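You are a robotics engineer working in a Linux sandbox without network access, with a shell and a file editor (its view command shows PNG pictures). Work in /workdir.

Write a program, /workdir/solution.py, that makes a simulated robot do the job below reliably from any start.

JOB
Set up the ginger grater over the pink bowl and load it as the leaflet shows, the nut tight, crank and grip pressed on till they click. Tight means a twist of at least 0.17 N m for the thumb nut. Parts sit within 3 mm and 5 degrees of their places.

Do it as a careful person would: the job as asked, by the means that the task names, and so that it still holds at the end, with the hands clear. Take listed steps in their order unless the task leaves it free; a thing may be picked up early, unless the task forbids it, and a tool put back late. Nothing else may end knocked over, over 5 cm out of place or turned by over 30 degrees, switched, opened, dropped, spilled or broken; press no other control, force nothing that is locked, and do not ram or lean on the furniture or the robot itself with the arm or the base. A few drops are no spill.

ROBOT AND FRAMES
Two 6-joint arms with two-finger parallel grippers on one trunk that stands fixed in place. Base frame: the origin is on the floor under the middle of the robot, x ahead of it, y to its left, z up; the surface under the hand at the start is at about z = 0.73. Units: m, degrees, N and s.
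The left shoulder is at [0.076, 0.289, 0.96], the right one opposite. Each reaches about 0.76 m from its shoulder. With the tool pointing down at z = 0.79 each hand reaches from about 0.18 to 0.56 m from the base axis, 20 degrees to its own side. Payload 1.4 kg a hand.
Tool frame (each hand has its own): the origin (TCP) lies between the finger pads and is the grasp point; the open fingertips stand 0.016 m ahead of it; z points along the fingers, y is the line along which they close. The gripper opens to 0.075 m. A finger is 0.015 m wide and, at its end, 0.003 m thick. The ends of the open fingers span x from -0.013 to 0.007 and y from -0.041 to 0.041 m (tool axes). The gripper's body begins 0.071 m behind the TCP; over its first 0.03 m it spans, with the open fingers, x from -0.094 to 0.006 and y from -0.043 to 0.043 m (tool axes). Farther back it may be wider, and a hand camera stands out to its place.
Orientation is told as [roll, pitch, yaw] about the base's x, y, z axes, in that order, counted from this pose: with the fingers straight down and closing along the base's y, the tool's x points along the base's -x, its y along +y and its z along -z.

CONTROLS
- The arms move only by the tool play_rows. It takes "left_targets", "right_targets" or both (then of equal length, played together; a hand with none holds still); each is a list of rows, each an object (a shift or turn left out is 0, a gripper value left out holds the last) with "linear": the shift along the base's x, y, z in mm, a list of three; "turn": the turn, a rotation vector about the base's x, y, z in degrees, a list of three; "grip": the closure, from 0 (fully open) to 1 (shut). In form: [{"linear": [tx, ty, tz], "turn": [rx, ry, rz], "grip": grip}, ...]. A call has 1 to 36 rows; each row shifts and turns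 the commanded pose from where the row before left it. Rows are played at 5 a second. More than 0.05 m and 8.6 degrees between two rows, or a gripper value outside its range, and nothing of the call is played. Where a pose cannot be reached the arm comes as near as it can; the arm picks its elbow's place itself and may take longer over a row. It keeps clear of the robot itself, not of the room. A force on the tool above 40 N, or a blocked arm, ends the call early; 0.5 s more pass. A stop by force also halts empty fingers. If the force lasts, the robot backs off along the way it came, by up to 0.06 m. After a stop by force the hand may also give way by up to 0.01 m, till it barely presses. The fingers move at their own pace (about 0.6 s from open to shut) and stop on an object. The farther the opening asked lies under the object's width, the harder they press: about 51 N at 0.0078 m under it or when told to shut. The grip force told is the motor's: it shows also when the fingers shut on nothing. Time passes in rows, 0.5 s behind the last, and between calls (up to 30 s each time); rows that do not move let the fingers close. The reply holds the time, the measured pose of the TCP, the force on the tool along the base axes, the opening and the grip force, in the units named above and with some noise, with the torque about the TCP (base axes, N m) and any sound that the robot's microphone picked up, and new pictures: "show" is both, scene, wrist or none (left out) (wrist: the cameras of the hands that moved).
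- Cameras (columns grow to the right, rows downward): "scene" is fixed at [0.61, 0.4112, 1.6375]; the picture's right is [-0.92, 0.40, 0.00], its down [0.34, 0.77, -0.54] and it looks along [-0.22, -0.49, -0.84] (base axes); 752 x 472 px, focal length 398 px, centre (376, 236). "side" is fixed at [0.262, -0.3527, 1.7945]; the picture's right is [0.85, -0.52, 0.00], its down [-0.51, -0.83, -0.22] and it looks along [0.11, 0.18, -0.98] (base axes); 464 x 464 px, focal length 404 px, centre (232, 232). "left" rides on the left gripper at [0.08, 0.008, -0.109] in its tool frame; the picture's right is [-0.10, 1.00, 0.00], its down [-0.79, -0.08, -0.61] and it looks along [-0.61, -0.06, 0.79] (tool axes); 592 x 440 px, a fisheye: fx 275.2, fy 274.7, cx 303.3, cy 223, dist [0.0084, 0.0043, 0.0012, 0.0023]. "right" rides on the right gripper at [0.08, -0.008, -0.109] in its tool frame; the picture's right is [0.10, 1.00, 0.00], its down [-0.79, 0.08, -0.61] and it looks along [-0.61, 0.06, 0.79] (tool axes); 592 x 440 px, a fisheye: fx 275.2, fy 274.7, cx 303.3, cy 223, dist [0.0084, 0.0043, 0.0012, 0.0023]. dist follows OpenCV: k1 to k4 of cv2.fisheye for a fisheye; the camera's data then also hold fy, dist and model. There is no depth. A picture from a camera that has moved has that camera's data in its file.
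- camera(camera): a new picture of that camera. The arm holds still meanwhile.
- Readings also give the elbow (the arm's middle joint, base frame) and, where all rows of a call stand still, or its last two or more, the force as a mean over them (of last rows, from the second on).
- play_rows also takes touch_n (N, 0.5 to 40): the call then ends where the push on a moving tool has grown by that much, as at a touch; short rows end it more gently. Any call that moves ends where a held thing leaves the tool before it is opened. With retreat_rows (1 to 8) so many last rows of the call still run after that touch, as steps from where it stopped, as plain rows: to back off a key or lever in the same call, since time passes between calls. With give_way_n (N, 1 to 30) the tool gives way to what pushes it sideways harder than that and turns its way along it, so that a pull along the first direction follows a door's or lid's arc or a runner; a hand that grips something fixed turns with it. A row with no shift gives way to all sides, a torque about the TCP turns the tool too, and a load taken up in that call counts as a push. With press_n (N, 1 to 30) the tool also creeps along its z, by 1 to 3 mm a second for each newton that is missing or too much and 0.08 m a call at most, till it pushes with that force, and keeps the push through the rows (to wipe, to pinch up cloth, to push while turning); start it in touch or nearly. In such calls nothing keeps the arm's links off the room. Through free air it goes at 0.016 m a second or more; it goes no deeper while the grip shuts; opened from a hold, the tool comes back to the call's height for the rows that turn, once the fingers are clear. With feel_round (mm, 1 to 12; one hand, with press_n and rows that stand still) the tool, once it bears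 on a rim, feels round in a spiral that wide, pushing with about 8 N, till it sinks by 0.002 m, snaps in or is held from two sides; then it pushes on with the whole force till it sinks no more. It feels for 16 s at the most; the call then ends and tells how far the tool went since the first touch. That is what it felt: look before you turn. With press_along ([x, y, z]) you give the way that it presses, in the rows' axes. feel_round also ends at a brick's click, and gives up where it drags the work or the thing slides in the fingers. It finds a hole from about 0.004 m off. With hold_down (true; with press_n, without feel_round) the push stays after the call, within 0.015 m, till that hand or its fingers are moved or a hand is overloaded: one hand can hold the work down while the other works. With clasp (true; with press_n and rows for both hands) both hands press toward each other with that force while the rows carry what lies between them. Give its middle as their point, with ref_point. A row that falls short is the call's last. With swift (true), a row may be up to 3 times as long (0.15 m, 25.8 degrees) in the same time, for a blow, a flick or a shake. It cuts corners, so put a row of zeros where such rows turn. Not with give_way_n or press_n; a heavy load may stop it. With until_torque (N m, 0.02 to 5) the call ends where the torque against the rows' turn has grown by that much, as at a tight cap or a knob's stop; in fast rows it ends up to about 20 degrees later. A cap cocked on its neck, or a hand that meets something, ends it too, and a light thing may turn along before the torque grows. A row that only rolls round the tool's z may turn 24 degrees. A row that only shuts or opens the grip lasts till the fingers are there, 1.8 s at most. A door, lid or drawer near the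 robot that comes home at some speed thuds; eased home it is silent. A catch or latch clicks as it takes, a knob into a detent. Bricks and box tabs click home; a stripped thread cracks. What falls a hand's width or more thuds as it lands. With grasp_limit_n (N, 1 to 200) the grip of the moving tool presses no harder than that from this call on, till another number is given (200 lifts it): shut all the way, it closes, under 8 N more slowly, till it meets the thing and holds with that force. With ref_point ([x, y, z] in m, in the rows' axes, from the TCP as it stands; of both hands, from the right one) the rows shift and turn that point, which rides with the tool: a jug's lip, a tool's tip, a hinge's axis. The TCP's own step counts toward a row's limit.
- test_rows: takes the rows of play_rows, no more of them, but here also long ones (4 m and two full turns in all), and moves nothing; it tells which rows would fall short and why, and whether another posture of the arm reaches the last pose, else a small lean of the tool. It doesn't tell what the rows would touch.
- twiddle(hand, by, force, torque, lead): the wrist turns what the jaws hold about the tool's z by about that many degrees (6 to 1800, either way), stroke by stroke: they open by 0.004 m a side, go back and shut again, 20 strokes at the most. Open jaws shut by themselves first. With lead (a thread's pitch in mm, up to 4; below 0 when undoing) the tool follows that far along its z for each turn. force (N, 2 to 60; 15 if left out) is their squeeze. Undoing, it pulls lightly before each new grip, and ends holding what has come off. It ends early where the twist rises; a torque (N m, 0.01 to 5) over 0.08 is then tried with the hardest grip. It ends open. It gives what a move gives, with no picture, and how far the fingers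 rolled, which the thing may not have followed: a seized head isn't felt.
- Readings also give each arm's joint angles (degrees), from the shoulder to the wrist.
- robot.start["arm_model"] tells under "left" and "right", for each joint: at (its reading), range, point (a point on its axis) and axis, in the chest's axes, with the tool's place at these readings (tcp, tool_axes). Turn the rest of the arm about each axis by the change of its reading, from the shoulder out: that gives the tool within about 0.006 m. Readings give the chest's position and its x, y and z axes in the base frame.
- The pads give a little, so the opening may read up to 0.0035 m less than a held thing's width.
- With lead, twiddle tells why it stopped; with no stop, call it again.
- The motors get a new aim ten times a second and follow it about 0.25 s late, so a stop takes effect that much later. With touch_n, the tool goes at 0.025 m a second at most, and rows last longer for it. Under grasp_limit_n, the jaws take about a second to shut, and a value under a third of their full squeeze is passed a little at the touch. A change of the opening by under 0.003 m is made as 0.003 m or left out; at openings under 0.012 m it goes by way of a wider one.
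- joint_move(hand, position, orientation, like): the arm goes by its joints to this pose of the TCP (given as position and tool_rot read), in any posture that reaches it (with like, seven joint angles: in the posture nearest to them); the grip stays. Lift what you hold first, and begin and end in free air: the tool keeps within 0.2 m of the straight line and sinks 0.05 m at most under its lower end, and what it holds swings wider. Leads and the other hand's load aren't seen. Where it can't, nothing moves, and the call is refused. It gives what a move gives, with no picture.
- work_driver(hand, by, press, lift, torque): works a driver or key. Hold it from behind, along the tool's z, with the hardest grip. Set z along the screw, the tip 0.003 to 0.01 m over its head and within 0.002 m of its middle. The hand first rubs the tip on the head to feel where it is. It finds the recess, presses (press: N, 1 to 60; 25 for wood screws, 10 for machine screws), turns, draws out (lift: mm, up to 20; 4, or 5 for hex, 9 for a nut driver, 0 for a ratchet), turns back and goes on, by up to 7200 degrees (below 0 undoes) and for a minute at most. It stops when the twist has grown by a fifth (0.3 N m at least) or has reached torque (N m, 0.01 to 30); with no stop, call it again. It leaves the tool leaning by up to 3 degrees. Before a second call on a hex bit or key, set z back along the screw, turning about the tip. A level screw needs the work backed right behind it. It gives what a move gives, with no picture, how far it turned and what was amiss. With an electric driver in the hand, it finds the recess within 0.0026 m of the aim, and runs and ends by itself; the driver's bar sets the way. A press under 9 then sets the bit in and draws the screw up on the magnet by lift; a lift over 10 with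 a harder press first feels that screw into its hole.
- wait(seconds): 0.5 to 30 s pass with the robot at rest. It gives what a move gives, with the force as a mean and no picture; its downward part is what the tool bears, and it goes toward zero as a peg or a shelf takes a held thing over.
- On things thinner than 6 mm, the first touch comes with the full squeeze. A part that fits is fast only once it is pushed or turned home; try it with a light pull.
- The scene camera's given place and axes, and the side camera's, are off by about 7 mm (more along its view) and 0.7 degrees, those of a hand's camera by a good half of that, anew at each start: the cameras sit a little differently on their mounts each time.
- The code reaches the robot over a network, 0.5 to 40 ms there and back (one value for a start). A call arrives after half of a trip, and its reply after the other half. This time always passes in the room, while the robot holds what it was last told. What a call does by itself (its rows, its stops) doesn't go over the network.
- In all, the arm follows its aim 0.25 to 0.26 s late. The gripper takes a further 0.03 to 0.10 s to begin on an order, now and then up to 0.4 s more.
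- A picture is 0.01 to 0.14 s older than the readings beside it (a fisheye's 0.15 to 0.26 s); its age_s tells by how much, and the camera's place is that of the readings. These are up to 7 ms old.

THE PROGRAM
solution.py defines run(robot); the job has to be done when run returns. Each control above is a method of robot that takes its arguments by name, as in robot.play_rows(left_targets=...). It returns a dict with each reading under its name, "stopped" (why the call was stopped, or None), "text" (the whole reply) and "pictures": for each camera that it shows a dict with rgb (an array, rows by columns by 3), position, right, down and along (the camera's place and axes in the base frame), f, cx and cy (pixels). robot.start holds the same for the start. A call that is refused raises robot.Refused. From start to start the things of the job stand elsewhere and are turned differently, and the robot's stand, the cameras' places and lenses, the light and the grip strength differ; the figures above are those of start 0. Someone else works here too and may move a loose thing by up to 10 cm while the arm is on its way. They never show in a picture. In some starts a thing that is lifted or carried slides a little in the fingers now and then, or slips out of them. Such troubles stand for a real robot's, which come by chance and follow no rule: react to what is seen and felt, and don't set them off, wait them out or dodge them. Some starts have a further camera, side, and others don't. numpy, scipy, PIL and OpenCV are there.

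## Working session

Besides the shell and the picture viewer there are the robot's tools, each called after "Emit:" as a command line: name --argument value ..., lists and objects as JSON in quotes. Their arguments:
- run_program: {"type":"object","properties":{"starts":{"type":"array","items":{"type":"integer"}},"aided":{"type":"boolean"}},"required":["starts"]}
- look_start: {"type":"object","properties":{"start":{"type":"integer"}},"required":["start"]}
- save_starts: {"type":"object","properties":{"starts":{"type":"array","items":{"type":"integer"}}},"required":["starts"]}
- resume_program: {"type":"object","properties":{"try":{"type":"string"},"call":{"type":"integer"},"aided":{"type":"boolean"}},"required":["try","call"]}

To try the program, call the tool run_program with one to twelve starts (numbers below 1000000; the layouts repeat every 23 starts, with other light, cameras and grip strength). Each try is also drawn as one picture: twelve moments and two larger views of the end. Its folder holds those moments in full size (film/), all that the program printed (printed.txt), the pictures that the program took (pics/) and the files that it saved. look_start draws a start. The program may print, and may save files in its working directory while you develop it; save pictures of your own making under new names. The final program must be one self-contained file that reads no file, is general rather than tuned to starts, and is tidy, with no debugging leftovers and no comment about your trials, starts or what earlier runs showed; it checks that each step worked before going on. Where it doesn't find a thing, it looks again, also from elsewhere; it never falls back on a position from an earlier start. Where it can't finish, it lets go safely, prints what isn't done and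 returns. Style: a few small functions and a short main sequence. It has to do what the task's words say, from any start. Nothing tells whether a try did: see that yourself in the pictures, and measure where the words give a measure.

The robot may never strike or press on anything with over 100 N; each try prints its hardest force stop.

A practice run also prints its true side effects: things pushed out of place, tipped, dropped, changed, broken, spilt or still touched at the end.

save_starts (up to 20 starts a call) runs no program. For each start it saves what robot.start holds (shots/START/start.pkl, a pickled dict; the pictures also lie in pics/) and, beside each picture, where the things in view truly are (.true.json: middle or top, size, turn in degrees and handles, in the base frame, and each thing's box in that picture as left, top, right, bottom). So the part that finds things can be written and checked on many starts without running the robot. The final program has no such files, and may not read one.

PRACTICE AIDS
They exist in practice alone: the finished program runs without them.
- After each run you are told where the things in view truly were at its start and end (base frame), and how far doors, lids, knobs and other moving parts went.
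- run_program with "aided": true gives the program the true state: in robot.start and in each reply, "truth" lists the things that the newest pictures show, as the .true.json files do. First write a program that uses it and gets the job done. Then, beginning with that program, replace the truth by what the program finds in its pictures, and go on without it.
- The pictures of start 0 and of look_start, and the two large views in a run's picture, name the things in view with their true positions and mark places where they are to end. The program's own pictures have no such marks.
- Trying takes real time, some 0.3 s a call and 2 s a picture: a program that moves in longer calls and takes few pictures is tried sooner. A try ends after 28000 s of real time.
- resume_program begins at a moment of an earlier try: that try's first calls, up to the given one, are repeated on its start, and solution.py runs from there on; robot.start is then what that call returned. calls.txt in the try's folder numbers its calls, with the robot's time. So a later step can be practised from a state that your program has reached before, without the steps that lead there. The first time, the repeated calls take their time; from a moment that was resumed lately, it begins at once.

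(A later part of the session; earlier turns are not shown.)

```bash
cd /workdir/dev; cat ../src/40_vision*; cat t_dbg.py; cat > t_gin6.py <<'E'
from show import *
def lying(x): return shift(x-18,0,5.2)@turn('y',90)
def one(d):
    try: R=pickle.load(open(d+'/rec.pkl','rb'))
    except Exception as e: return
    if '11' not in R[1]: return
    L=[l.split() for l in open(d+'/log.txt') if '> drop_in' in l or '> let_go' in l]; n1=R[1]['11'][0]; n0=max(int(l[0]) for l in L if int(l[0])<n1)
    al=pickle.loads(R[1]['11'][1])[0][14]['place'][0,3]
    for r in R[0]:
        if n0<r['n']<=n1 and r['name']=='ginger':
            v=View(picture(d,r['k'],r['cam']),None); H=r['guess']@inv(ginger_place(round(al/4)*4)); bl=[(SH[s],p) for s,p in r['blockers'] if s in SH]; out=[]
            for places,sp in (([ginger_place(x) for x in range(-16,17,4)],spread(2,2,1,3,2,1)),([lying(x) for x in range(-12,13,4)],spread(2,2,1,3,2,1))):
                fs=[fit(v,[(GINGER.shape,EYE)],H@p,sp,H@p,0,bl) for p in places]; f=max(fs,key=lambda f:f.merit*f.support)
                out.append('m %.2f s %2.0f sc %.2f ms %4.1f'%(f.merit,f.support,f.score,f.merit*f.support))
            print(d[-12:],r['n'],'%5.1f'%al,' | '.join(out))
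for d in sorted(glob.glob('/workdir/runs/05[89]_*')+glob.glob('/workdir/runs/06*')): one(d)
E
time python3 t_gin6.py
```

```text
# ---------------------------------------------------------------- fitting shapes to pictures

def ramp(values, none, full):
    return np.clip((values - none) / (full - none), 0, 1)


def tints_of(rgb):
    """How much each pixel is of each tint (1 is plainly so), taking the bright parts of the picture for white."""
    coarse = rgb[::8, ::8].reshape(-1, 3).astype(np.float32)
    white = np.median(coarse[coarse.sum(1) >= np.percentile(coarse.sum(1), 65)], 0) + 0.1
    hue, depth, light = cv2.split(cv2.cvtColor(cv2.GaussianBlur(rgb / white, (0, 0), 0.7), cv2.COLOR_RGB2HSV))
    hues = [3 * ramp(abs(wrap(hue - middle)), 22, 13) * ramp(depth, least, least + 0.5) * ramp(light, 0.04, 0.12)
            for middle, least in ((1, 0.2), (-40, 0.2), (43, 0.12 + 0.2 * ramp(light, 0.8, 0.3)))]
    red, green, blue = cv2.split(cv2.GaussianBlur(rgb / white, (0, 0), 1.5))
    glass = 2 * ramp((green + blue) / (2 * red + 0.01), 1.0, 1.08) * ramp(light, 0.2, 0.35)
    return np.array([np.ones_like(hue), *hues, 2 * ramp(light, 0.5, 0), glass])


class View:
    """One picture, with its lens and the frame of its camera."""
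    numbers = itertools.count()

    def __init__(self, picture, camera):
        self.rgb, self.tints, self.camera, self.number = picture["rgb"], tints_of(picture["rgb"]), camera, next(View.numbers)
        self.focal = np.array([picture["f"], picture.get("fy", picture["f"])])
        self.centre = np.array([picture["cx"], picture["cy"]]) - 0.5
        self.bend = np.r_[picture["dist"][::-1], 1] if picture.get("model") == "fisheye" else None
        self.size = np.array(self.rgb.shape[1::-1])
        mix = np.array([[0.5, 0.6, 0.4], [1.3, -1.3, 0], [0.7, 0.7, -1.4]], np.float32)
        self.tones = cv2.transform(self.rgb.astype(np.float32), mix)
        self.grain = float(np.median(norm(self.tones - cv2.blur(self.tones, (3, 3)))[:200, 150:450]))

    def project(self, points):
        """Pixels of points that are given in the camera's frame."""
        if self.bend is None:
            return points[..., :2] / np.maximum(points[..., 2:], 1e-6) * self.focal + self.centre
        off = norm(points[..., :2]) + 1e-9
        angle = np.minimum(np.arctan2(off, points[..., 2]), 1.6)
        return points[..., :2] * (angle * np.polyval(self.bend, angle ** 2) / off)[..., None] * self.focal + self.centre

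    def rays(self, pixels):
        flat = (np.asarray(pixels, float) - self.centre) / self.focal
        if self.bend is None:
            return unit(np.concatenate([flat, np.ones_like(flat[..., :1])], -1))
        angle = bent = norm(flat)
        for _ in range(4):
            angle = bent / np.polyval(self.bend, angle ** 2)
        return np.concatenate([unit(flat) * np.sin(angle)[..., None], np.cos(angle)[..., None]], -1)

    def shows(self, pixels, margin=4):
        inside = ((pixels > margin) & (pixels < self.size - 1 - margin)).all(-1)
        return inside if self.bend is None else inside & (norm(pixels - self.centre) < 305 - margin)


def sample(image, pixels):
    pixels = pixels.astype(np.float32)
    return cv2.remap(image, pixels[..., 0], pixels[..., 1], cv2.INTER_LINEAR, borderMode=cv2.BORDER_REPLICATE)


def visible_lines(view, group, pose, blockers=()):
    """Points, pixels, normals, weights and tints of the lines of a group of (shape, place) at a pose in the camera's frame."""
    eye = inv(pose)[:3, 3]
    found = [(place, *shape.outline(at(inv(place), eye))) for shape, place in group]
    points = np.vstack([at(place, p) for place, p, *_ in found])
    ways = np.vstack([w @ place[:3, :3].T for place, _, w, *_ in found])
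    lengths, tints = np.hstack([f[3:] for f in found])
    pixels = view.project(at(pose, points))
    tangents = (view.project(at(pose, points + 0.1 * ways)) - pixels) * 10
    weights = np.minimum(norm(tangents) * lengths / 4, 1)
    keep = np.flatnonzero(view.shows(pixels) & (weights > 0.08))
    for shape, place in [(s, pose @ p) for s, p in group] + list(blockers):
        keep = keep[~shape.hides(inv(place)[:3, 3], at(inv(place) @ pose, points[keep]))]
    return points[keep], pixels[keep], unit(tangents[keep])[:, ::-1] * (1, -1), weights[keep], tints[keep]


def crowded(pixels, normals):
    """Which line samples have another line so close beside them that the two blur into one."""
    apart = (pixels[None] - pixels[:, None]).astype(np.float32)
    across = abs(apart[..., 0] * normals[:, None, 0] + apart[..., 1] * normals[:, None, 1])
    along = abs(apart[..., 0] * normals[:, None, 1] - apart[..., 1] * normals[:, None, 0])
    return ((across > 0.7) & (across < 2.6) & (along < 2.5) & (abs(normals @ normals.T) > 0.9)).any(1)


def edges_across(view, pixels, normals, tints, reach):
    """Offsets and strengths of the edges that cross each normal, and how well one of their sides has the right tint."""
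    steps = np.arange(-reach - 2.5, reach + 2.6, 0.5)
    spots = pixels[:, None] + steps[:, None] * normals[:, None]
    aside = (normals[:, ::-1] * (1, -1))[:, None]
    profile = sum(sample(view.tones, spots + s * aside) for s in (-1.5, -0.5, 0.5, 1.5)) / 4
    slope = norm(cv2.filter2D(profile, -1, np.array([[-0.12, -0.35, -0.35, 0, 0.35, 0.35, 0.12]], np.float32)))[:, 3:-3]
    before, peak, after = slope[:, :-2], slope[:, 1:-1], slope[:, 2:]
    offsets = steps[4:-4] + 0.25 * np.clip((after - before) / np.maximum(2 * peak - before - after, 1e-6), -1, 1)
    strengths = np.where((peak >= before) & (peak > after), np.maximum(peak - 0.5 * view.grain - 1, 0), 0)
    tinted = sample(view.tints.reshape(-1, view.size[0]), spots + np.outer(tints, (0, view.size[1]))[:, None])
    return offsets, strengths, 0.2 + 0.8 * np.maximum(tinted[:, :-8], tinted[:, 8:]).clip(0, 1)


def best_shift(view, pixels, normals, weights, reach):
    """The shift in the picture that lays most of the lines on edges of their own direction, and how well."""
    stride = 1 + len(pixels) // 250
    pixels, normals, weights = pixels[::stride], normals[::stride], weights[::stride]
    if not hasattr(view, "edge_ways"):
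        smooth = cv2.GaussianBlur(view.tones, (0, 0), 1.2)
        dx, dy = cv2.Sobel(smooth, -1, 1, 0) / 8, cv2.Sobel(smooth, -1, 0, 1) / 8
        power = (dx * dx + dy * dy).sum(-1)
        soft = np.sqrt(power) * (np.sqrt(power) + 3 + 0.3 * view.grain) + 1e-6
        view.edge_ways = cv2.GaussianBlur(np.dstack([(dx * dx - dy * dy).sum(-1), 2 * (dx * dy).sum(-1)]) / soft[..., None], (0, 0), 1)
    steps = np.arange(-reach, reach + 0.1, 2.0)
    moves = np.array(list(itertools.product(steps, steps)))
    doubled = np.c_[normals[:, 0] ** 2 - normals[:, 1] ** 2, 2 * normals[:, 0] * normals[:, 1]] * weights[:, None]
    scores = sample(view.edge_ways, moves[:, None] + pixels).reshape(len(moves), -1) @ doubled.ravel() / weights.sum()
    best = np.argmax(scores * (1 - 0.1 * (norm(moves) / reach) ** 2))
    return moves[best], scores[best]


class Fit:
    """A pose in the camera's frame, what the picture tells of it (in the body's axes), and the share of lines found."""

    def __init__(self, pose, information=np.zeros((6, 6)), score=0.0, support=0.0, surprise=0.0):
        self.pose, self.information, self.score, self.support = pose, information, score, support
        self.merit = score - 0.003 * surprise


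def fit(view, group, guess, doubt, start, search=0, blockers=(), reaches=(5, 3, 2)):
    """Lays the group's lines on the picture's edges. The doubt tells how far off the guess may be, in its own axes."""
    pose, result, prior = start, Fit(guess), inv(doubt)
    for reach in ((search,) if search else ()) + tuple(reaches):
        points, pixels, normals, weights, tints = visible_lines(view, group, pose, blockers)
        if weights.sum() < 5:
            return Fit(guess)
        if search:
            old, new = view.rays([pixels.mean(0), pixels.mean(0) + best_shift(view, pixels, normals, weights, search)[0]])
            pose, search = shift(*(new - old) * norm(at(pose, points.mean(0)))) @ pose, 0
            continue
        weights = weights * np.where(crowded(pixels, normals), 0.2, 1)
        offsets, strengths, tinted = edges_across(view, pixels, normals, tints, reach)
        slopes = np.stack([((view.project(at(pose @ from_step(d), points)) - pixels) * normals).sum(1) * 100
                           for d in np.eye(6) / 100], 1)
        drift, step, rows = to_step(inv(guess) @ pose), np.zeros(6), np.arange(len(points))
        for width in np.geomspace(reach * 0.7, max(reach * 0.2, 0.5), 6):
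            misses = offsets - (slopes @ step)[:, None]
            best = np.argmax(tinted * np.sqrt(strengths) / (1 + (misses / (2 * width)) ** 2), 1)
            clear = strengths[rows, best] / (strengths[rows, best] + view.grain + 3)
            agree = 1 / (1 + (misses[rows, best] / width) ** 2) ** 2
            weighted = slopes.T * weights * clear * tinted[rows, best] * agree / width ** 2 / 2
            step = np.linalg.solve(weighted @ slopes + prior, weighted @ offsets[rows, best] - prior @ drift)
        pose, drift = pose @ from_step(step), drift + step
        found = np.minimum(2 * clear, 1) * tinted[rows, best] * (abs(misses[rows, best]) < 0.9)
        murky = sample(view.tints[DARK], pixels + np.multiply.outer((-2, 2), normals)).min(0) > 1
        expected = weights @ np.where(murky, np.maximum(found, 0.35), 1) + 1
        result = Fit(pose, weighted @ slopes, weights @ found / expected, weights @ found, drift @ prior @ drift)
    return result


exec(open("/workdir/dev/t_plan.py").read().split("if __name__")[0])
import zlib,base64
def state(run,tag,n=None):
    d=glob.glob(f'../runs/{run}')[0]; R_=pickle.load(open(d+'/rec.pkl','rb')); w=world(int(d.split('start')[1])%23)
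    globals()['photograph']=lambda a:a.lens
    restore(w,base64.b64encode(zlib.compress(R_[1][tag][1])))
    for m in R_[2] if n else []:
        if m[0]<=n: a=getattr(w,m[1]); a.aim,a.read=m[4],m[5]; a.correct(0)
    return w,R_
def why(a,th,tool,width):
    w=a.world; j=a.joints_for(tool); c,r=arm_balls(a,j,width); out=[]
    for nm,pl in [('trunk',(TRUNK,EYE))]+[(t.name,(t.shape,t.pose)) for t in w.things if t is not th and t.known]:
        g=gap_to([pl],c[:,None],r); 
        if g.min()<8: out.append((nm,round(float(g.min()),1),at(inv(tool),c[g.argmin()]).round().tolist()))
    print(j.round(),'slack',slack(j).round(1),out,'fence',fence_gap(w,c,r).round())
def whynot(a,t,k=None,pose=None,n=3,spare=24):
    k=k or t.kind; tools=((t.pose if pose is None else pose)@k.folds)[:,None]@k.grasps
    j=a.joints_for(tools); ok=(slack(j)>2)&(tools[...,2,2]<.1); print('reach',ok.sum(),'sound',(ok&sound_grasps(k)).sum()); ok&=sound_grasps(k)
    if not ok.any(): return
    wd=opening(np.broadcast_to(k.widths,ok.shape)[ok],spare); g=elbow_room(a,t,j[ok],wd)
    for b in np.argsort(-g)[:n]: print('  gap',g[b].round(1),wd[b],tools[ok][b][2,:3].round(2),end=' '); why(a,t,tools[ok][b],wd[b])
058_start123 1921   6.1 m 0.57 s 23 sc 0.58 ms 13.2 | m 0.22 s 11 sc 0.22 ms  2.5
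058_start125 984   8.8 m 0.62 s 27 sc 0.62 ms 16.5 | m 0.27 s 10 sc 0.27 ms  2.8
058_start126 1058  12.2 m 0.64 s 25 sc 0.65 ms 16.4 | m 0.21 s  9 sc 0.21 ms  1.9
058_start127 1048   8.0 m 0.71 s 31 sc 0.71 ms 22.1 | m 0.26 s 13 sc 0.26 ms  3.4
058_start128 1078  13.2 m 0.61 s 26 sc 0.62 ms 15.7 | m 0.24 s 12 sc 0.24 ms  3.0
058_start129 965   9.7 m 0.57 s 24 sc 0.58 ms 13.7 | m 0.19 s  8 sc 0.19 ms  1.5
058_start130 1064   5.6 m 0.80 s 32 sc 0.81 ms 25.3 | m 0.35 s 14 sc 0.35 ms  4.8
058_start131 1171  12.1 m 0.65 s 22 sc 0.65 ms 14.3 | m 0.20 s 10 sc 0.20 ms  2.1
058_start132 1114  11.3 m 0.76 s 28 sc 0.76 ms 21.1 | m 0.23 s 10 sc 0.23 ms  2.4
058_start133 1107   8.9 m 0.79 s 33 sc 0.79 ms 26.0 | m 0.23 s 10 sc 0.23 ms  2.4
058_start134 1043  10.5 m 0.73 s 27 sc 0.74 ms 19.9 | m 0.22 s 10 sc 0.22 ms  2.2
058_start135 1365   8.3 m 0.67 s 25 sc 0.67 ms 16.7 | m 0.27 s 13 sc 0.27 ms  3.4
059_start136 1108   8.2 m 0.65 s 27 sc 0.65 ms 17.9 | m 0.17 s  8 sc 0.17 ms  1.3
059_start137 1248   9.0 m 0.75 s 31 sc 0.76 ms 23.6 | m 0.19 s 10 sc 0.19 ms  1.8
059_start138 1157  10.9 m 0.66 s 26 sc 0.66 ms 17.3 | m 0.25 s 10 sc 0.25 ms  2.5
059_start139 877  15.7 m 0.79 s 29 sc 0.79 ms 23.2 | m 0.24 s 12 sc 0.24 ms  2.9
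059_start141 1267  11.9 m 0.60 s 21 sc 0.60 ms 12.3 | m 0.25 s 11 sc 0.25 ms  2.9
059_start142 918  11.3 m 0.73 s 27 sc 0.74 ms 19.5 | m 0.20 s  9 sc 0.20 ms  1.8
059_start143 998   8.4 m 0.65 s 28 sc 0.65 ms 18.0 | m 0.22 s 11 sc 0.22 ms  2.4
059_start144 1090   8.8 m 0.64 s 27 sc 0.65 ms 17.3 | m 0.26 s 12 sc 0.26 ms  3.2
059_start145 1285  11.6 m 0.76 s 33 sc 0.76 ms 25.0 | m 0.22 s 10 sc 0.22 ms  2.3
059_start146 1550  -3.8 m 0.44 s 15 sc 0.44 ms  6.7 | m 0.68 s 33 sc 0.69 ms 22.3
059_start146 1553  -3.8 m 0.51 s 20 sc 0.51 ms 10.0 | m 0.81 s 43 sc 0.82 ms 34.5
059_start146 1556  -3.8 m 0.41 s 14 sc 0.41 ms  5.5 | m 0.83 s 42 sc 0.84 ms 35.1
059_start146 1559  -3.8 m 0.48 s 16 sc 0.48 ms  7.7 | m 0.78 s 41 sc 0.79 ms 32.0
059_start146 1563  -3.8 m 0.46 s 16 sc 0.47 ms  7.5 | m 0.84 s 43 sc 0.85 ms 35.7
059_start146 1567  -3.8 m 0.64 s 24 sc 0.64 ms 15.3 | m 0.85 s 45 sc 0.86 ms 38.1
059_start147 1595  11.8 m 0.70 s 25 sc 0.70 ms 17.5 | m 0.27 s 12 sc 0.27 ms  3.2
060_start146 1561   7.8 m 0.75 s 27 sc 0.75 ms 20.5 | m 0.17 s  8 sc 0.17 ms  1.4
061_start146 1559  13.1 m 0.66 s 32 sc 0.66 ms 20.9 | m 0.33 s 15 sc 0.34 ms  5.1
062_start146 1558  13.3 m 0.58 s 28 sc 0.58 ms 16.0 | m 0.24 s 13 sc 0.24 ms  3.2
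063_start146 1557  -5.0 m 0.56 s 19 sc 0.57 ms 10.8 | m 0.79 s 43 sc 0.80 ms 33.7
064_start146 1555  12.2 m 0.59 s 26 sc 0.59 ms 15.1 | m 0.29 s 14 sc 0.29 ms  4.1
real	0m6.525s
user	0m6.687s
sys	0m0.236s
```

```bash
cd /workdir/dev; cat > /tmp/e.py <<'E'
import sys; sys.path.insert(0,'/workdir/dev')
from sub import *
sub('79','''def ginger_place(along):
    return shift(along, 0, -6)
''','''STANDING, TOPPLED = shift(z=-6), shift(-18, 0, 5.2) @ turn("y", 90)
HOPPER_PLACE = shift(-1.5, 0, 83.6)


def fit_hopper(world):
    fit_part(Seat(world.hopper, world.housing, HOPPER_PLACE, 13.4, push=7))
''')
sub('79','- the ginger','- the hopper and the ginger')
sub('80','("hopper", fit_part, Seat(w.hopper, w.housing, shift(-1.5, 0, 83.6), 13.4, push=7)),','("hopper", fit_hopper, w),')
redef('79','spot_ginger','''
def spot_ginger(ginger):
    """Looks down into the hopper for where along it a chunk has come to stand, or to lie."""
    world, hopper = ginger.world, ginger.world.hopper
    others = [t for t in world.things if t.parent is hopper and t is not ginger]
    places = [shift(x) @ STANDING for x in range(-16, 17, 4) if all(abs(x - other.place[0, 3]) > 18 for other in others)]
    places += [shift(x) @ TOPPLED for x in range(-12, 13, 4) if not others]
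    for other in others:
        other.loosen(spread(2, 2, 0.5, 2, 2, 0))
    for arm in world.arms * 2 if places else ():
        rest(arm.other)
        point_camera(arm, hopper.middle, (), [*hopper.pose[:3, :2].T] * 2)
        view, blockers = photograph(arm), blockers_for(arm.camera.pose, [ginger], [arm])
        observe(view, hopper, world.housing)
        fits = [fit(view, [(ginger.shape, EYE)], guess, spread(2, 2, 1, 3, 2, 1), guess, 0, blockers)
                for guess in inv(arm.camera.pose) @ hopper.pose @ places]
        best = np.argmax([found.merit * found.support for found in fits])
        ginger.put(hopper, places[best], spread(2, 2, 0.5, 3, 2, 0))
        if observe(view, ginger, start=fits[best].pose).score > SEEN and all(observe(view, t).score > GLIMPSED for t in others):
            return
        arm.shun()
    raise Setback(f"the {ginger.name} is not seen standing in the hopper")
''')
redef('79','load_ginger','''
def drop_ginger(ginger):
    """Lets a chunk down into the free end of the hopper."""
    world, first = ginger.world, ginger.world.ginger.place[0, 3]
    along = 12.3 if ginger is world.ginger else -math.copysign(np.clip(25.3 - abs(first), 12, 16.5), first)
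    seats = [Seat(ginger, world.hopper, shift(along) @ STANDING, 62, short=short, spare=-5) for short in (19, 23, 27, 32, 38)]
    seat = next((seat for seat in seats if min(seat.costs(arm).min() for arm in world.arms) < 12), seats[-1])
    arm = fetch(ginger, seat.costs)
    carry_to(arm, seat)
    enter(arm, seat, 55)
    lower(arm, seat)
    drop_in(arm, world.hopper)


def take_off(thing, kind):
    """Puts a thing from the grater back on the table."""
    costs = np.array([grasp_costs(arm, thing, [thing.pose], LIFT, 16, kind=kind)[0, 0] for arm in thing.world.arms])
    if np.isinf(costs.min()):
        raise Setback(f"no grasp suits the {thing.name}")
    arm, grasp = thing.world.arms[costs.min(1).argmin()], costs.min(0).argmin()
    rest(arm.other)
    pick(arm, thing, kind.grasps[grasp], kind.widths[grasp])
    put_aside(arm, free_spots(thing))


def load_ginger(ginger):
    """Stands a chunk in the hopper. If it has toppled there, the hopper comes off so that it can be taken out again."""
    world = ginger.world
    if ginger.parent is world.housing:
        if world.hopper.fitted:
            take_off(world.hopper, HOPPER)
        take_off(ginger, GINGER_ENDS)
    if not world.hopper.fitted:
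        fit_hopper(world)
    if not ginger.fitted:
        drop_ginger(ginger)
    spot_ginger(ginger)
    ginger.fallen = ginger.place[2, 2] < 0.5
    if ginger.fallen:
        ginger.put(world.housing, HOPPER_PLACE @ TOPPLED, spread(1, 3, 0, 0, 0, 0))
        raise Setback(f"the {ginger.name} has toppled in the hopper")
''')
sub('30','TOWER = ','GINGER_ENDS = Kind(GINGER.shape, [(35, pinch((0, 0, 18), bite=-3, lean=90))])\nTOWER = ')
sub('fake.py','ginger_place(g.place[0,3])','shift(g.place[0,3])@STANDING')
sub('hooks.py',"drop_in'.split()","drop_in take_off'.split()")
E
python3 /tmp/e.py
cat > G <<'E'
#!/bin/bash
# the first drop is made so that it topples
cd /workdir/dev; python3 build.py m 059_start146 10 >/dev/null
python3 - $1 $2 <<'P'
import sys
s=open('/workdir/solution.py').read()
s=s.replace('shift(along) @ STANDING, 62','(shift(18) @ STANDING @ turn("y", -%s) if _D.n<1500 else shift(along) @ STANDING), 62'%sys.argv[1]).replace('(50, seat.short - 5))','(50, %s if _D.n<1570 else seat.short - 5))'%sys.argv[2])
s=s.replace('''    for _ in range(8):
        try:
            step(argument)''','''    for _ in range(3):
        try:
            step(argument)''')
open('/workdir/solution.py','w').write(s)
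P
E
./G 6 34
```

```text
(no output)
```

Emit:
resume_program --try "059_start146" --call 1494

```text
start 146: the program ran to its end; ended at 2724 s after 185 calls; force stops 0; side effects: none; picture: runs/065_start146/film.png
truly, at the start (base frame, m): grater base middle [0.587, -0.201, 0.745], turned 44.0 degrees; catch bowl middle [0.609, 0.03, 0.76], turned 10.0 degrees; grater column middle [0.339, -0.213, 0.765], turned 9.0 degrees; drum housing middle [0.402, -0.359, 0.778], turned 102.0 degrees; grating drum middle [0.48, 0.032, 0.764], turned 94.0 degrees; feed hopper middle [0.7, -0.464, 0.758], turned -158.0 degrees; ginger chunk middle [0.439, 0.221, 0.748], turned -153.0 degrees; ginger chunk middle [0.377, 0.117, 0.748], turned 81.0 degrees; pusher middle [0.403, -0.55, 0.764], turned -24.0 degrees; thumb nut middle [0.421, -0.181, 0.739], turned 103.0 degrees; grater crank middle [0.509, -0.415, 0.74], turned 88.0 degrees; crank grip middle [0.418, -0.476, 0.742], turned -151.0 degrees; drum cradle middle [0.48, 0.042, 0.742], turned -86.0 degrees
truly, at the end (base frame, m): grater base middle [0.391, -0.116, 0.745], turned -126.0 degrees; catch bowl middle [0.414, -0.086, 0.774], turned 1.0 degrees; grater column middle [0.346, -0.158, 0.779], turned -126.0 degrees; drum housing middle [0.358, -0.161, 0.844], turned -125.0 degrees; grating drum middle [0.36, -0.158, 0.847], turned 145.0 degrees; feed hopper middle [0.359, -0.159, 0.907], turned -125.0 degrees; ginger chunk middle [0.439, 0.221, 0.748], turned -153.0 degrees; ginger chunk middle [0.526, -0.201, 0.742], turned -141.0 degrees; pusher middle [0.403, -0.55, 0.764], turned -24.0 degrees; thumb nut middle [0.313, -0.135, 0.76], turned 128.0 degrees; grater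 crank middle [0.325, -0.206, 0.821], turned 148.0 degrees; crank grip middle [0.314, -0.218, 0.792], turned -35.0 degrees
first ginger: the ginger has toppled in the hopper
first ginger: the right hand met something
first ginger: the robot was in its own way
Not done: first ginger, second ginger, pusher
```

```bash
cd /workdir; X='grp \|> scan\|> travel\|miss\|> find\|frame_m' C=130 ./L 065_start146 1548 1700 | uniq | head -90
```

```text
1548 > drop_in right hopper
1549 > set_jaws right 27.90
1550 > set_jaws right 14 6
1556 see l ginger 0.62 33 d [-1.2 -1.8 0.7 1.9 0.1 -0.1] sd 2.23
1556 > take_off hopper _
1557 > pick right hopper [2.7 -0. 51.5 177.3 -0. -31.3] 35.10
1557 > take_hold right hopper [2.7 -0. 51.5 177.3 -0. -31.3] 35.10
1557 > set_jaws right 59.10
1560 see r hopper 0.83 118 d [-0.1 -0.1 -0.3 -0. 0.1 0.4] sd 1.55
1562 see r hopper 0.83 136 d [-0. 0.2 -0. -0. -0. 0.] sd 0.95
1564 see r hopper 0.82 146 d [-0.2 -0.4 -0.2 0. -0.1 0.1] sd 0.85
1566 > set_jaws right 0 20
1569 see r hopper 0.81 152 d [0.3 -0.4 0.2 0.2 -0.1 0.3] sd 2.18
1569 > put_aside right ..
1569 > set_down right [453. -264.9 730. 0. 0. 50.1]
1572 see r hopper 0.80 151 d [-0. -0. -0. -0. -0. -0.] sd 0.48
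1580 slid 6.90 of 16 F 4.97
1580 > let_go right _
1581 > set_jaws right 48.50
1583 > take_off ginger _
1583 > pick right ginger [-18.7 -3.3 18. -73.7 61.9 -61.9] 35
1583 > take_hold right ginger [-18.7 -3.3 18. -73.7 61.9 -61.9] 35
1583 > set_jaws right 59
1587 see r ginger 0.50 19 d [-0.6 -0.7 -0.2 0. 0.1 -0.1] sd 1.97
1589 see r ginger 0.49 16 d [-0.3 0.2 -0.6 -0.1 0.1 0.] sd 1.54
1591 see r ginger 0.29 9 d [-0.4 0.4 -0.1 -0.1 0. 0.] sd 1.46
1593 LAG [0.7 -0.9 -4.5]
1594 LAG [0.9 -1.3 -5.9]
1595 LAG [1.1 -1.6 -7.3]
1597 SETBACK the right hand met something
1597 > take_off ginger _
1597 > pick right ginger [-19. -0. 18. -69.3 69.3 -69.3] 35
1597 > take_hold right ginger [-19. -0. 18. -69.3 69.3 -69.3] 35
1597 > set_jaws right 59
1600 see r ginger 0.83 36 d [-1. -0.1 -3. -0.1 0.5 -0.] sd 1.56
1602 see r ginger 0.85 43 d [-0.9 -0.1 -1.2 -0. 0.1 0.] sd 1.02
1604 see r ginger 0.41 21 d [0.3 -0.3 0.3 -0.1 -0.1 -0.] sd 0.86
1607 LAG [-0.8 -1. -4.8]
1608 LAG [-1. -1.2 -6.3]
1609 LAG [-1.2 -1.8 -6.6]
1609 > set_jaws right 0 6
1612 see r ginger 0.88 42 d [-0.7 -2. 3.4 0. 0.7 -0.1] sd 2.05
1612 > put_aside right ..
1612 > set_down right [505.4 -195.7 741.4 38. 84.1 -38.]
1615 see r ginger 0.77 37 d [2. -0.3 0.2 -0.9 -0.2 0.] sd 0.85
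1622 slid 4.63 of 16 F 3.78
1622 > let_go right _
1623 > set_jaws right 49.70
1625 > fetch hopper _
1625 > inspect hopper
1628 see r base 0.91 104 d [3.4 2.5 -0.1 0.1 0.6 -0.2] sd 6.89
1628 see r pusher 0.93 90 d [1. 0.2 0.2 0.4 -0.3 0.2] sd 2.98
1628 see r second_ginger 0.00 0 d [0. -0. 0. 0. 0. 0.] sd 1.56
1628 see r hopper 0.87 127 d [1.6 2.9 0.7 0.3 -0.5 0.4] sd 8.21
1628 see r hopper 0.87 128 d [-0.2 -0. 0.3 0.1 -0.1 0.] sd 0.58
1628 see r hopper 0.87 128 d [-0.1 -0. 0.2 0. -0.1 0.] sd 0.42
1628 > pick right hopper [-1.4 0. 51.9 0. 170. -0.] 35.10
1628 > take_hold right hopper [-1.4 0. 51.9 0. 170. -0.] 35.10
1628 > set_jaws right 59.10
1632 see r hopper 0.79 153 d [-0.7 0.4 0.1 0. 0.1 0.2] sd 3.30
1634 see r hopper 0.87 194 d [0.3 0.4 -0.4 -0. 0.4 0.1] sd 1.23
1636 see r hopper 0.88 219 d [0.6 -0.3 0.1 -0.1 0.1 -0.1] sd 0.91
1639 > set_jaws right 0 20
1642 see r hopper 0.81 187 d [-0.6 0.2 0.4 -0. 0.4 -0.1] sd 2.22
1642 > insert right _
1644 > enter right _ 6.40
1645 see r housing 0.52 145 d [0.2 -0.4 1.7 0.3 0.3 -0.4] sd 2.47
1645 see r hopper 0.85 199 d [-0.1 0.1 0.1 0. -0. 0.] sd 0.49
1648 see l housing 0.80 228 d [-1.8 0.2 -0.2 0.6 0.9 -0.2] sd 1.99
1648 see l hopper 0.89 111 d [0.3 -1.4 -0.6 -0.3 0.5 0.5] sd 1.98
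1649 see l housing 0.78 228 d [0.1 -0.2 -0.1 0.2 0.3 -0.1] sd 0.55
1652 see l housing 0.64 186 d [0.1 -0.1 -0.2 0.1 0.2 -0.2] sd 0.44
1652 see l hopper 0.84 103 d [-0.5 -0.2 -0.2 0. 0.1 0.] sd 0.97
1653 see r housing 0.53 152 d [0.4 0.6 0.2 0.1 -0. -0.1] sd 0.87
1653 see r hopper 0.84 194 d [0.1 0. -0.1 0. -0.1 0.] sd 0.30
1656 see l housing 0.62 183 d [0.1 -0.2 -0. 0.1 0.2 -0.1] sd 0.41
1656 see l hopper 0.83 102 d [-0.1 -0.2 -0.3 0.1 0. -0.] sd 0.54
1657 see r housing 0.57 164 d [0.3 0.2 0.1 -0. 0.1 0.1] sd 0.77
1657 see r hopper 0.86 199 d [-0.1 0. -0. -0. 0. -0.] sd 0.24
1664 slid 10.13 of 7.77 F -0.17
1671 slid 4.96 of 8.03 F 8.20
1671 > let_go right housing
1672 > set_jaws right 48.50
1674 > confirm _
1675 see l housing 0.59 177 d [-0.1 -0.1 0. 0.3 0.4 -0.1] sd 0.78
1675 see l hopper 0.72 76 d [0.1 0.5 -0.3 -0. 0.3 -0.1] sd 0.79
1676 see r housing 0.62 152 d [-0.1 -0.1 0.5 0.1 0.3 0.] sd 1.07
1676 see r hopper 0.92 169 d [-0.1 -0.3 -0.1 -0.3 0.3 0.] sd 0.86
1676 > fetch ginger _
1676 > inspect ginger
```

```bash
cd /workdir; grep '^ *16\(4[4-8]\|7[4-9]\|8[0-9]\) ' runs/065_start146/log.txt | grep -v 'see\|grp' | cut -c1-260; cd dev; python3 t_mv.py 065_start146 1672 1690
```

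```text
1644  > enter right _ 6.40
1645   > frame_mouth right _
1645    > travel left [-78.1 25.9 120.4 -35.7 25.4 76.8]
1674  > confirm _
1674   miss [ 0.5 0.2 -0.1 -0.5 -0.3 -0.1]
1676 > fetch ginger _
1676  > inspect ginger
1676   > travel left [ 20. -10. 110. 65. 0. 0.]
1677    !! play_rows None left : row 10 (row 10: the arm would meet the robot's body; short by 0.019 m and 4.0 degrees)
1677    SETBACK the robot was in its own way
1677 SNAP x cpu 42.42 t 2714.50
1677 > travel left [ 20. -10. 110. 65. 0. 0.]
1678 > travel right [-20. -10. 110. 65. 0. 0.]
1679 END cpu 42.51
1672 r [ 26.  14.  99.  59.   5. -28.] d [-0.   0.1 -0.3  0.1 -0.1  0.2] tcp [ 359. -161.  930.] [0.8 0.1 0.8] 2705.1
1674 r [ 25.  12.  91.  69.   5. -28.] d [ 0.1  0.8 -0.6  0.4 -0.1  0.1] tcp [ 356. -167.  976.] [ 0.8  0.8 -1.5] 2707.9
1678 l [ 20. -10. 110.  65.   0.   0.] d [ 0.5 -0.3  0.7 -0.2 -0.3  0.5] tcp [288. 385. 991.] [-2.2  0.6 -1.7] 2720.6
1679 r [-20. -10. 110.  65.   0.   0.] d [ 0.4  0.2 -0.1 -0.1 -0.1  0.3] tcp [ 292. -383.  993.] [ 1.6  1.4 -0.1] 2723.8
```

```bash
cd /workdir/dev; sed -i 's/pinch((0, 0, 18), bite=-3, lean=90)/pinch((0, 0, 18), bite=-5, lean=90)/' ../src/30_parts.py; sed -i 's/for _ in range(3):/for _ in range(5):/' G; ./G 6 34; (python3 fake.py 2 8 11 15 19 > /tmp/F.out 2>&1 &)
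```

```text
(no output)
```

Emit:
resume_program --try "059_start146" --call 1494

```text
start 146: the program ran to its end; ended at 2744 s after 204 calls; force stops 0; side effects: none; picture: runs/066_start146/film.png
truly, at the start (base frame, m): grater base middle [0.587, -0.201, 0.745], turned 44.0 degrees; catch bowl middle [0.609, 0.03, 0.76], turned 10.0 degrees; grater column middle [0.339, -0.213, 0.765], turned 9.0 degrees; drum housing middle [0.402, -0.359, 0.778], turned 102.0 degrees; grating drum middle [0.48, 0.032, 0.764], turned 94.0 degrees; feed hopper middle [0.7, -0.464, 0.758], turned -158.0 degrees; ginger chunk middle [0.439, 0.221, 0.748], turned -153.0 degrees; ginger chunk middle [0.377, 0.117, 0.748], turned 81.0 degrees; pusher middle [0.403, -0.55, 0.764], turned -24.0 degrees; thumb nut middle [0.421, -0.181, 0.739], turned 103.0 degrees; grater crank middle [0.509, -0.415, 0.74], turned 88.0 degrees; crank grip middle [0.418, -0.476, 0.742], turned -151.0 degrees; drum cradle middle [0.48, 0.042, 0.742], turned -86.0 degrees
truly, at the end (base frame, m): grater base middle [0.391, -0.116, 0.745], turned -126.0 degrees; catch bowl middle [0.414, -0.086, 0.774], turned 1.0 degrees; grater column middle [0.346, -0.158, 0.779], turned -126.0 degrees; drum housing middle [0.358, -0.161, 0.844], turned -125.0 degrees; grating drum middle [0.36, -0.158, 0.847], turned 145.0 degrees; feed hopper middle [0.36, -0.159, 0.907], turned -125.0 degrees; ginger chunk middle [0.367, -0.149, 0.89], turned 116.0 degrees; ginger chunk middle [0.351, -0.17, 0.89], turned -15.0 degrees; pusher middle [0.359, -0.158, 0.943], turned 55.0 degrees; thumb nut middle [0.313, -0.135, 0.76], turned 128.0 degrees; grater crank middle [0.325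, -0.207, 0.821], turned 148.0 degrees; crank grip middle [0.316, -0.219, 0.792], turned -35.0 degrees
The grater is set up and loaded.
```

```bash
cd /workdir; cat /tmp/F.out; Y='miss' ./S 066_start146 1548 2300 | uniq | head -70
```

```text
2 calls 466 drags 4 downs 0 lim 0 site [352. -28.] -111.0 23s []
8 calls 687 drags 9 downs 7 lim 0 site [433. -48.] -101.0 94s []
11 calls 510 drags 2 downs 3 lim 0 site [424.  18.] -105.0 38s []
15 calls 605 drags 1 downs 8 lim 0 site [425.  12.] -113.0 67s []
19 calls 524 drags 2 downs 4 lim 0 site [373. -59.] -115.0 44s []
1555 SNAP 11 cpu 11.34 t 2558.10
1555 STEP second ginger
1555 > fetch second_ginger _
1555 > inspect second_ginger
1558 > pick left second_ginger [-1.8 0.5 37.8 22.2 168.6 -1.9] 22.80
1573 > set_down left [389.1 88.3 730. 0. 0. -84.5]
1583 slid 6.33 of 16 F 5.23
1583 > let_go left _
1586 > inspect second_ginger
1589 > pick right second_ginger [2. -2. 44.9 -154.3 63.9 34.2] 22.80
1605 > enter right _ 55
1622 slid 11.91 of 8.94 F 0.15
1637 > drop_in right hopper
1644 SNAP 12 cpu 32.35 t 2672.10
1644 STEP pusher
1644 > fetch pusher _
1644 > inspect pusher
1647 > pick right pusher [1.6 -0. 47.9 179.3 -0. -15.7] 27.20
1664 > enter right _ 20
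1680 slid 6.81 of 6.69 F 3.25
1690 slid 19.36 of 23.78 F 6.79
1690 > let_go right hopper
1695 SNAP 13 cpu 43.66 t 2732.20
1698 END cpu 43.74
```

```bash
cd /workdir/dev; sed -i 's/(shift(18) @ STANDING/(shift(20) @ STANDING/' G; ./G 10 38
```

```text
(no output)
```

Emit:
resume_program --try "059_start146" --call 1494

```text
start 146: the program ran to its end; ended at 2738 s after 205 calls; force stops 0; side effects: none; picture: runs/067_start146/film.png
truly, at the start (base frame, m): grater base middle [0.587, -0.201, 0.745], turned 44.0 degrees; catch bowl middle [0.609, 0.03, 0.76], turned 10.0 degrees; grater column middle [0.339, -0.213, 0.765], turned 9.0 degrees; drum housing middle [0.402, -0.359, 0.778], turned 102.0 degrees; grating drum middle [0.48, 0.032, 0.764], turned 94.0 degrees; feed hopper middle [0.7, -0.464, 0.758], turned -158.0 degrees; ginger chunk middle [0.439, 0.221, 0.748], turned -153.0 degrees; ginger chunk middle [0.377, 0.117, 0.748], turned 81.0 degrees; pusher middle [0.403, -0.55, 0.764], turned -24.0 degrees; thumb nut middle [0.421, -0.181, 0.739], turned 103.0 degrees; grater crank middle [0.509, -0.415, 0.74], turned 88.0 degrees; crank grip middle [0.418, -0.476, 0.742], turned -151.0 degrees; drum cradle middle [0.48, 0.042, 0.742], turned -86.0 degrees
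truly, at the end (base frame, m): grater base middle [0.391, -0.116, 0.745], turned -126.0 degrees; catch bowl middle [0.414, -0.086, 0.774], turned 1.0 degrees; grater column middle [0.346, -0.158, 0.779], turned -126.0 degrees; drum housing middle [0.358, -0.161, 0.844], turned -124.0 degrees; grating drum middle [0.36, -0.158, 0.847], turned 145.0 degrees; feed hopper middle [0.36, -0.159, 0.907], turned -124.0 degrees; ginger chunk middle [0.366, -0.149, 0.89], turned -169.0 degrees; ginger chunk middle [0.35, -0.171, 0.89], turned 114.0 degrees; pusher middle [0.36, -0.158, 0.943], turned 55.0 degrees; thumb nut middle [0.313, -0.135, 0.76], turned 128.0 degrees; grater crank middle [0.325, -0.207, 0.821], turned 148.0 degrees; crank grip middle [0.315, -0.219, 0.792], turned -35.0 degrees
The grater is set up and loaded.
```

```bash
cd /workdir; Y='miss\|inspect\|fetch\|let_go' ./S 067_start146 1540 2300 | uniq | head -70
```

```text
1550 > drop_in left hopper
1558 SNAP 11 cpu 11.61 t 2555.70
1558 STEP second ginger
1560 > pick left second_ginger [0.7 -1.3 45.2 87.8 152.1 -3.8] 22.80
1573 > set_down left [395.8 119.7 730. 0. 0. 40.6]
1583 slid 6.33 of 16 F 5.19
1589 > pick right second_ginger [-2.4 1.4 44.9 40.3 150.3 -8.9] 22.80
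1603 > enter right _ 55
1619 slid 9.42 of 7.99 F 1.35
1637 > drop_in right hopper
1644 SNAP 12 cpu 29.28 t 2664.10
1644 STEP pusher
1647 > pick right pusher [1.6 -0. 47.9 179.3 -0. -15.7] 27.20
1665 > enter right _ 20
1682 slid 8.30 of 7.90 F 2.87
1691 slid 20.06 of 23.60 F 4.99
1696 SNAP 13 cpu 41.38 t 2726.50
1699 END cpu 41.48
```

```bash
cd /workdir/dev; sed -i 's/(shift(20) @ STANDING/(shift(3) @ STANDING/' G; ./G -10 46; grep -c 'turn("y", --10)' ../solution.py
```

```text
1
```

Emit:
resume_program --try "059_start146" --call 1494

```text
start 146: the program ran to its end; ended at 2750 s after 200 calls; force stops 0; side effects: none; picture: runs/068_start146/film.png
truly, at the start (base frame, m): grater base middle [0.587, -0.201, 0.745], turned 44.0 degrees; catch bowl middle [0.609, 0.03, 0.76], turned 10.0 degrees; grater column middle [0.339, -0.213, 0.765], turned 9.0 degrees; drum housing middle [0.402, -0.359, 0.778], turned 102.0 degrees; grating drum middle [0.48, 0.032, 0.764], turned 94.0 degrees; feed hopper middle [0.7, -0.464, 0.758], turned -158.0 degrees; ginger chunk middle [0.439, 0.221, 0.748], turned -153.0 degrees; ginger chunk middle [0.377, 0.117, 0.748], turned 81.0 degrees; pusher middle [0.403, -0.55, 0.764], turned -24.0 degrees; thumb nut middle [0.421, -0.181, 0.739], turned 103.0 degrees; grater crank middle [0.509, -0.415, 0.74], turned 88.0 degrees; crank grip middle [0.418, -0.476, 0.742], turned -151.0 degrees; drum cradle middle [0.48, 0.042, 0.742], turned -86.0 degrees
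truly, at the end (base frame, m): grater base middle [0.391, -0.116, 0.745], turned -126.0 degrees; catch bowl middle [0.414, -0.086, 0.774], turned 1.0 degrees; grater column middle [0.346, -0.158, 0.779], turned -126.0 degrees; drum housing middle [0.358, -0.161, 0.844], turned -124.0 degrees; grating drum middle [0.36, -0.158, 0.847], turned 145.0 degrees; feed hopper middle [0.359, -0.159, 0.907], turned -124.0 degrees; ginger chunk middle [0.367, -0.146, 0.89], turned -96.0 degrees; ginger chunk middle [0.352, -0.167, 0.89], turned -15.0 degrees; pusher middle [0.359, -0.158, 0.943], turned 56.0 degrees; thumb nut middle [0.313, -0.135, 0.76], turned 128.0 degrees; grater crank middle [0.325, -0.207, 0.821], turned 148.0 degrees; crank grip middle [0.315, -0.219, 0.792], turned -35.0 degrees
The grater is set up and loaded.
```

```bash
cd /workdir; Y='miss\|inspect\|fetch\|let_go' ./S 068_start146 1540 2300 | uniq | head -70
```

```text
1551 > drop_in right hopper
1559 SNAP 11 cpu 15.02 t 2568.80
1559 STEP second ginger
1561 > pick left second_ginger [-1.8 0.5 37.8 22.2 168.6 -1.9] 22.80
1576 > set_down left [389.1 88.3 730. 0. 0. -84.5]
1585 slid 5.19 of 16 F 4.49
1591 > pick right second_ginger [-0.5 -1.7 45.1 -99.4 129.5 17.5] 22.80
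1609 > enter right _ 55
1627 slid 8.00 of 5.77 F -2.01
1636 LAG [0.5 0.4 -4.1]
1638 > drop_in right hopper
1645 SNAP 12 cpu 37.38 t 2681.60
1645 STEP pusher
1648 > pick right pusher [1.6 -0. 47.9 179.3 -0. -15.7] 27.20
1662 > enter right _ 20
1678 slid 8.91 of 7.61 F -1.00
1687 slid 18.95 of 22.50 F 4.41
1692 SNAP 13 cpu 49.56 t 2739.40
1694 END cpu 49.64
```

```bash
cd /workdir/dev; cat > mt.py <<'E'
_dg=drop_ginger
def drop_ginger(g):
    if _D.n>1500: return _dg(g)
    w=g.world; seat=Seat(g,w.hopper,STANDING,62,short=19,spare=-5); a=fetch(g,seat.costs); carry_to(a,seat); watch(seat,[a])
    T=[w.hopper.pose@shift(0,0,58)@turn('y',s)@shift(z=-18)@seat.fold@inv(g.place) for s in (52,-52)]
    T=max(T,key=lambda t:slack(a.joints_for(t))); travel(a,a.joints_for(shift(z=30)@T)); look(a,w.hopper); settle(a,shift(z=24)@T); glide(a,T); drop_in(a,w.hopper)
E
cat m.py >> mt.py; python3 build.py mt 059_start146 10
```

```text
resume /workdir/runs/059_start146 call 1494
```

Emit:
resume_program --try "059_start146" --call 1494

```text
start 146: the program ran to its end; ended at 2870 s after 272 calls; force stops 0; side effects: none; picture: runs/069_start146/film.png
truly, at the start (base frame, m): grater base middle [0.587, -0.201, 0.745], turned 44.0 degrees; catch bowl middle [0.609, 0.03, 0.76], turned 10.0 degrees; grater column middle [0.339, -0.213, 0.765], turned 9.0 degrees; drum housing middle [0.402, -0.359, 0.778], turned 102.0 degrees; grating drum middle [0.48, 0.032, 0.764], turned 94.0 degrees; feed hopper middle [0.7, -0.464, 0.758], turned -158.0 degrees; ginger chunk middle [0.439, 0.221, 0.748], turned -153.0 degrees; ginger chunk middle [0.377, 0.117, 0.748], turned 81.0 degrees; pusher middle [0.403, -0.55, 0.764], turned -24.0 degrees; thumb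 nut middle [0.421, -0.181, 0.739], turned 103.0 degrees; grater crank middle [0.509, -0.415, 0.74], turned 88.0 degrees; crank grip middle [0.418, -0.476, 0.742], turned -151.0 degrees; drum cradle middle [0.48, 0.042, 0.742], turned -86.0 degrees
truly, at the end (base frame, m): grater base middle [0.391, -0.116, 0.745], turned -126.0 degrees; catch bowl middle [0.414, -0.086, 0.774], turned 1.0 degrees; grater column middle [0.346, -0.158, 0.779], turned -126.0 degrees; drum housing middle [0.358, -0.161, 0.844], turned -125.0 degrees; grating drum middle [0.36, -0.158, 0.847], turned 145.0 degrees; feed hopper middle [0.359, -0.159, 0.907], turned -125.0 degrees; ginger chunk middle [0.366, -0.147, 0.89], turned -59.0 degrees; ginger chunk middle [0.353, -0.168, 0.89], turned 109.0 degrees; pusher middle [0.358, -0.158, 0.943], turned 55.0 degrees; thumb nut middle [0.313, -0.135, 0.76], turned 128.0 degrees; grater crank middle [0.325, -0.206, 0.821], turned 148.0 degrees; crank grip middle [0.315, -0.219, 0.792], turned -35.0 degrees
first ginger: the ginger slipped out of the fingers
The grater is set up and loaded.
```

```bash
cd /workdir; Y='miss\|inspect\|fetch\|let_go' ./S 069_start146 1500 2300 | uniq | head -70
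```

```text
1501 > pick right ginger [-2.7 -0.7 44.9 -20.3 153.8 4.5] 22.80
1516 !! play_rows stopped in row 10 (right hand): the held thing left the tool; the commanded pose is now the measured one stopped in row 10 (right ha
1517 > lose ginger
1517 SETBACK the ginger slipped out of the fingers
1535 > pick right ginger [-10.8 0. 38.8 163.1 -0. 76.1] 22.80
1550 > set_down right [425.4 -438.5 732. 7.6 -6.4 3.9]
1561 slid 3.32 of 16 F 2.58
1566 > pick right ginger [-1.4 2.4 44.9 78.7 136.3 -17.5] 22.80
1583 > enter right _ 55
1599 slid 9.20 of 7.42 F -4.38
1617 > drop_in right hopper
1624 SNAP 11 cpu 36.83 t 2673.50
1624 STEP second ginger
1626 > pick left second_ginger [0.4 -1.4 45.2 107.1 139.6 -4.7] 22.80
1638 > set_down left [382.8 85.6 730. 0. 0. 13.3]
1649 slid 6.14 of 16 F 6.00
1655 > pick right second_ginger [-2. -2. 44.9 -59.8 144.5 13.3] 22.80
1670 > enter right _ 55
1687 slid 7.18 of 6.91 F 0.21
1700 > drop_in right hopper
1715 SNAP 12 cpu 57.50 t 2796.00
1715 STEP pusher
1718 > pick right pusher [1.6 -0. 47.9 179.3 -0. -15.7] 27.20
1733 > enter right _ 20
1749 slid 5.88 of 5.55 F 0.11
1759 slid 19.77 of 23.85 F 0.79
1764 SNAP 13 cpu 72.40 t 2858.70
1766 END cpu 72.47
```

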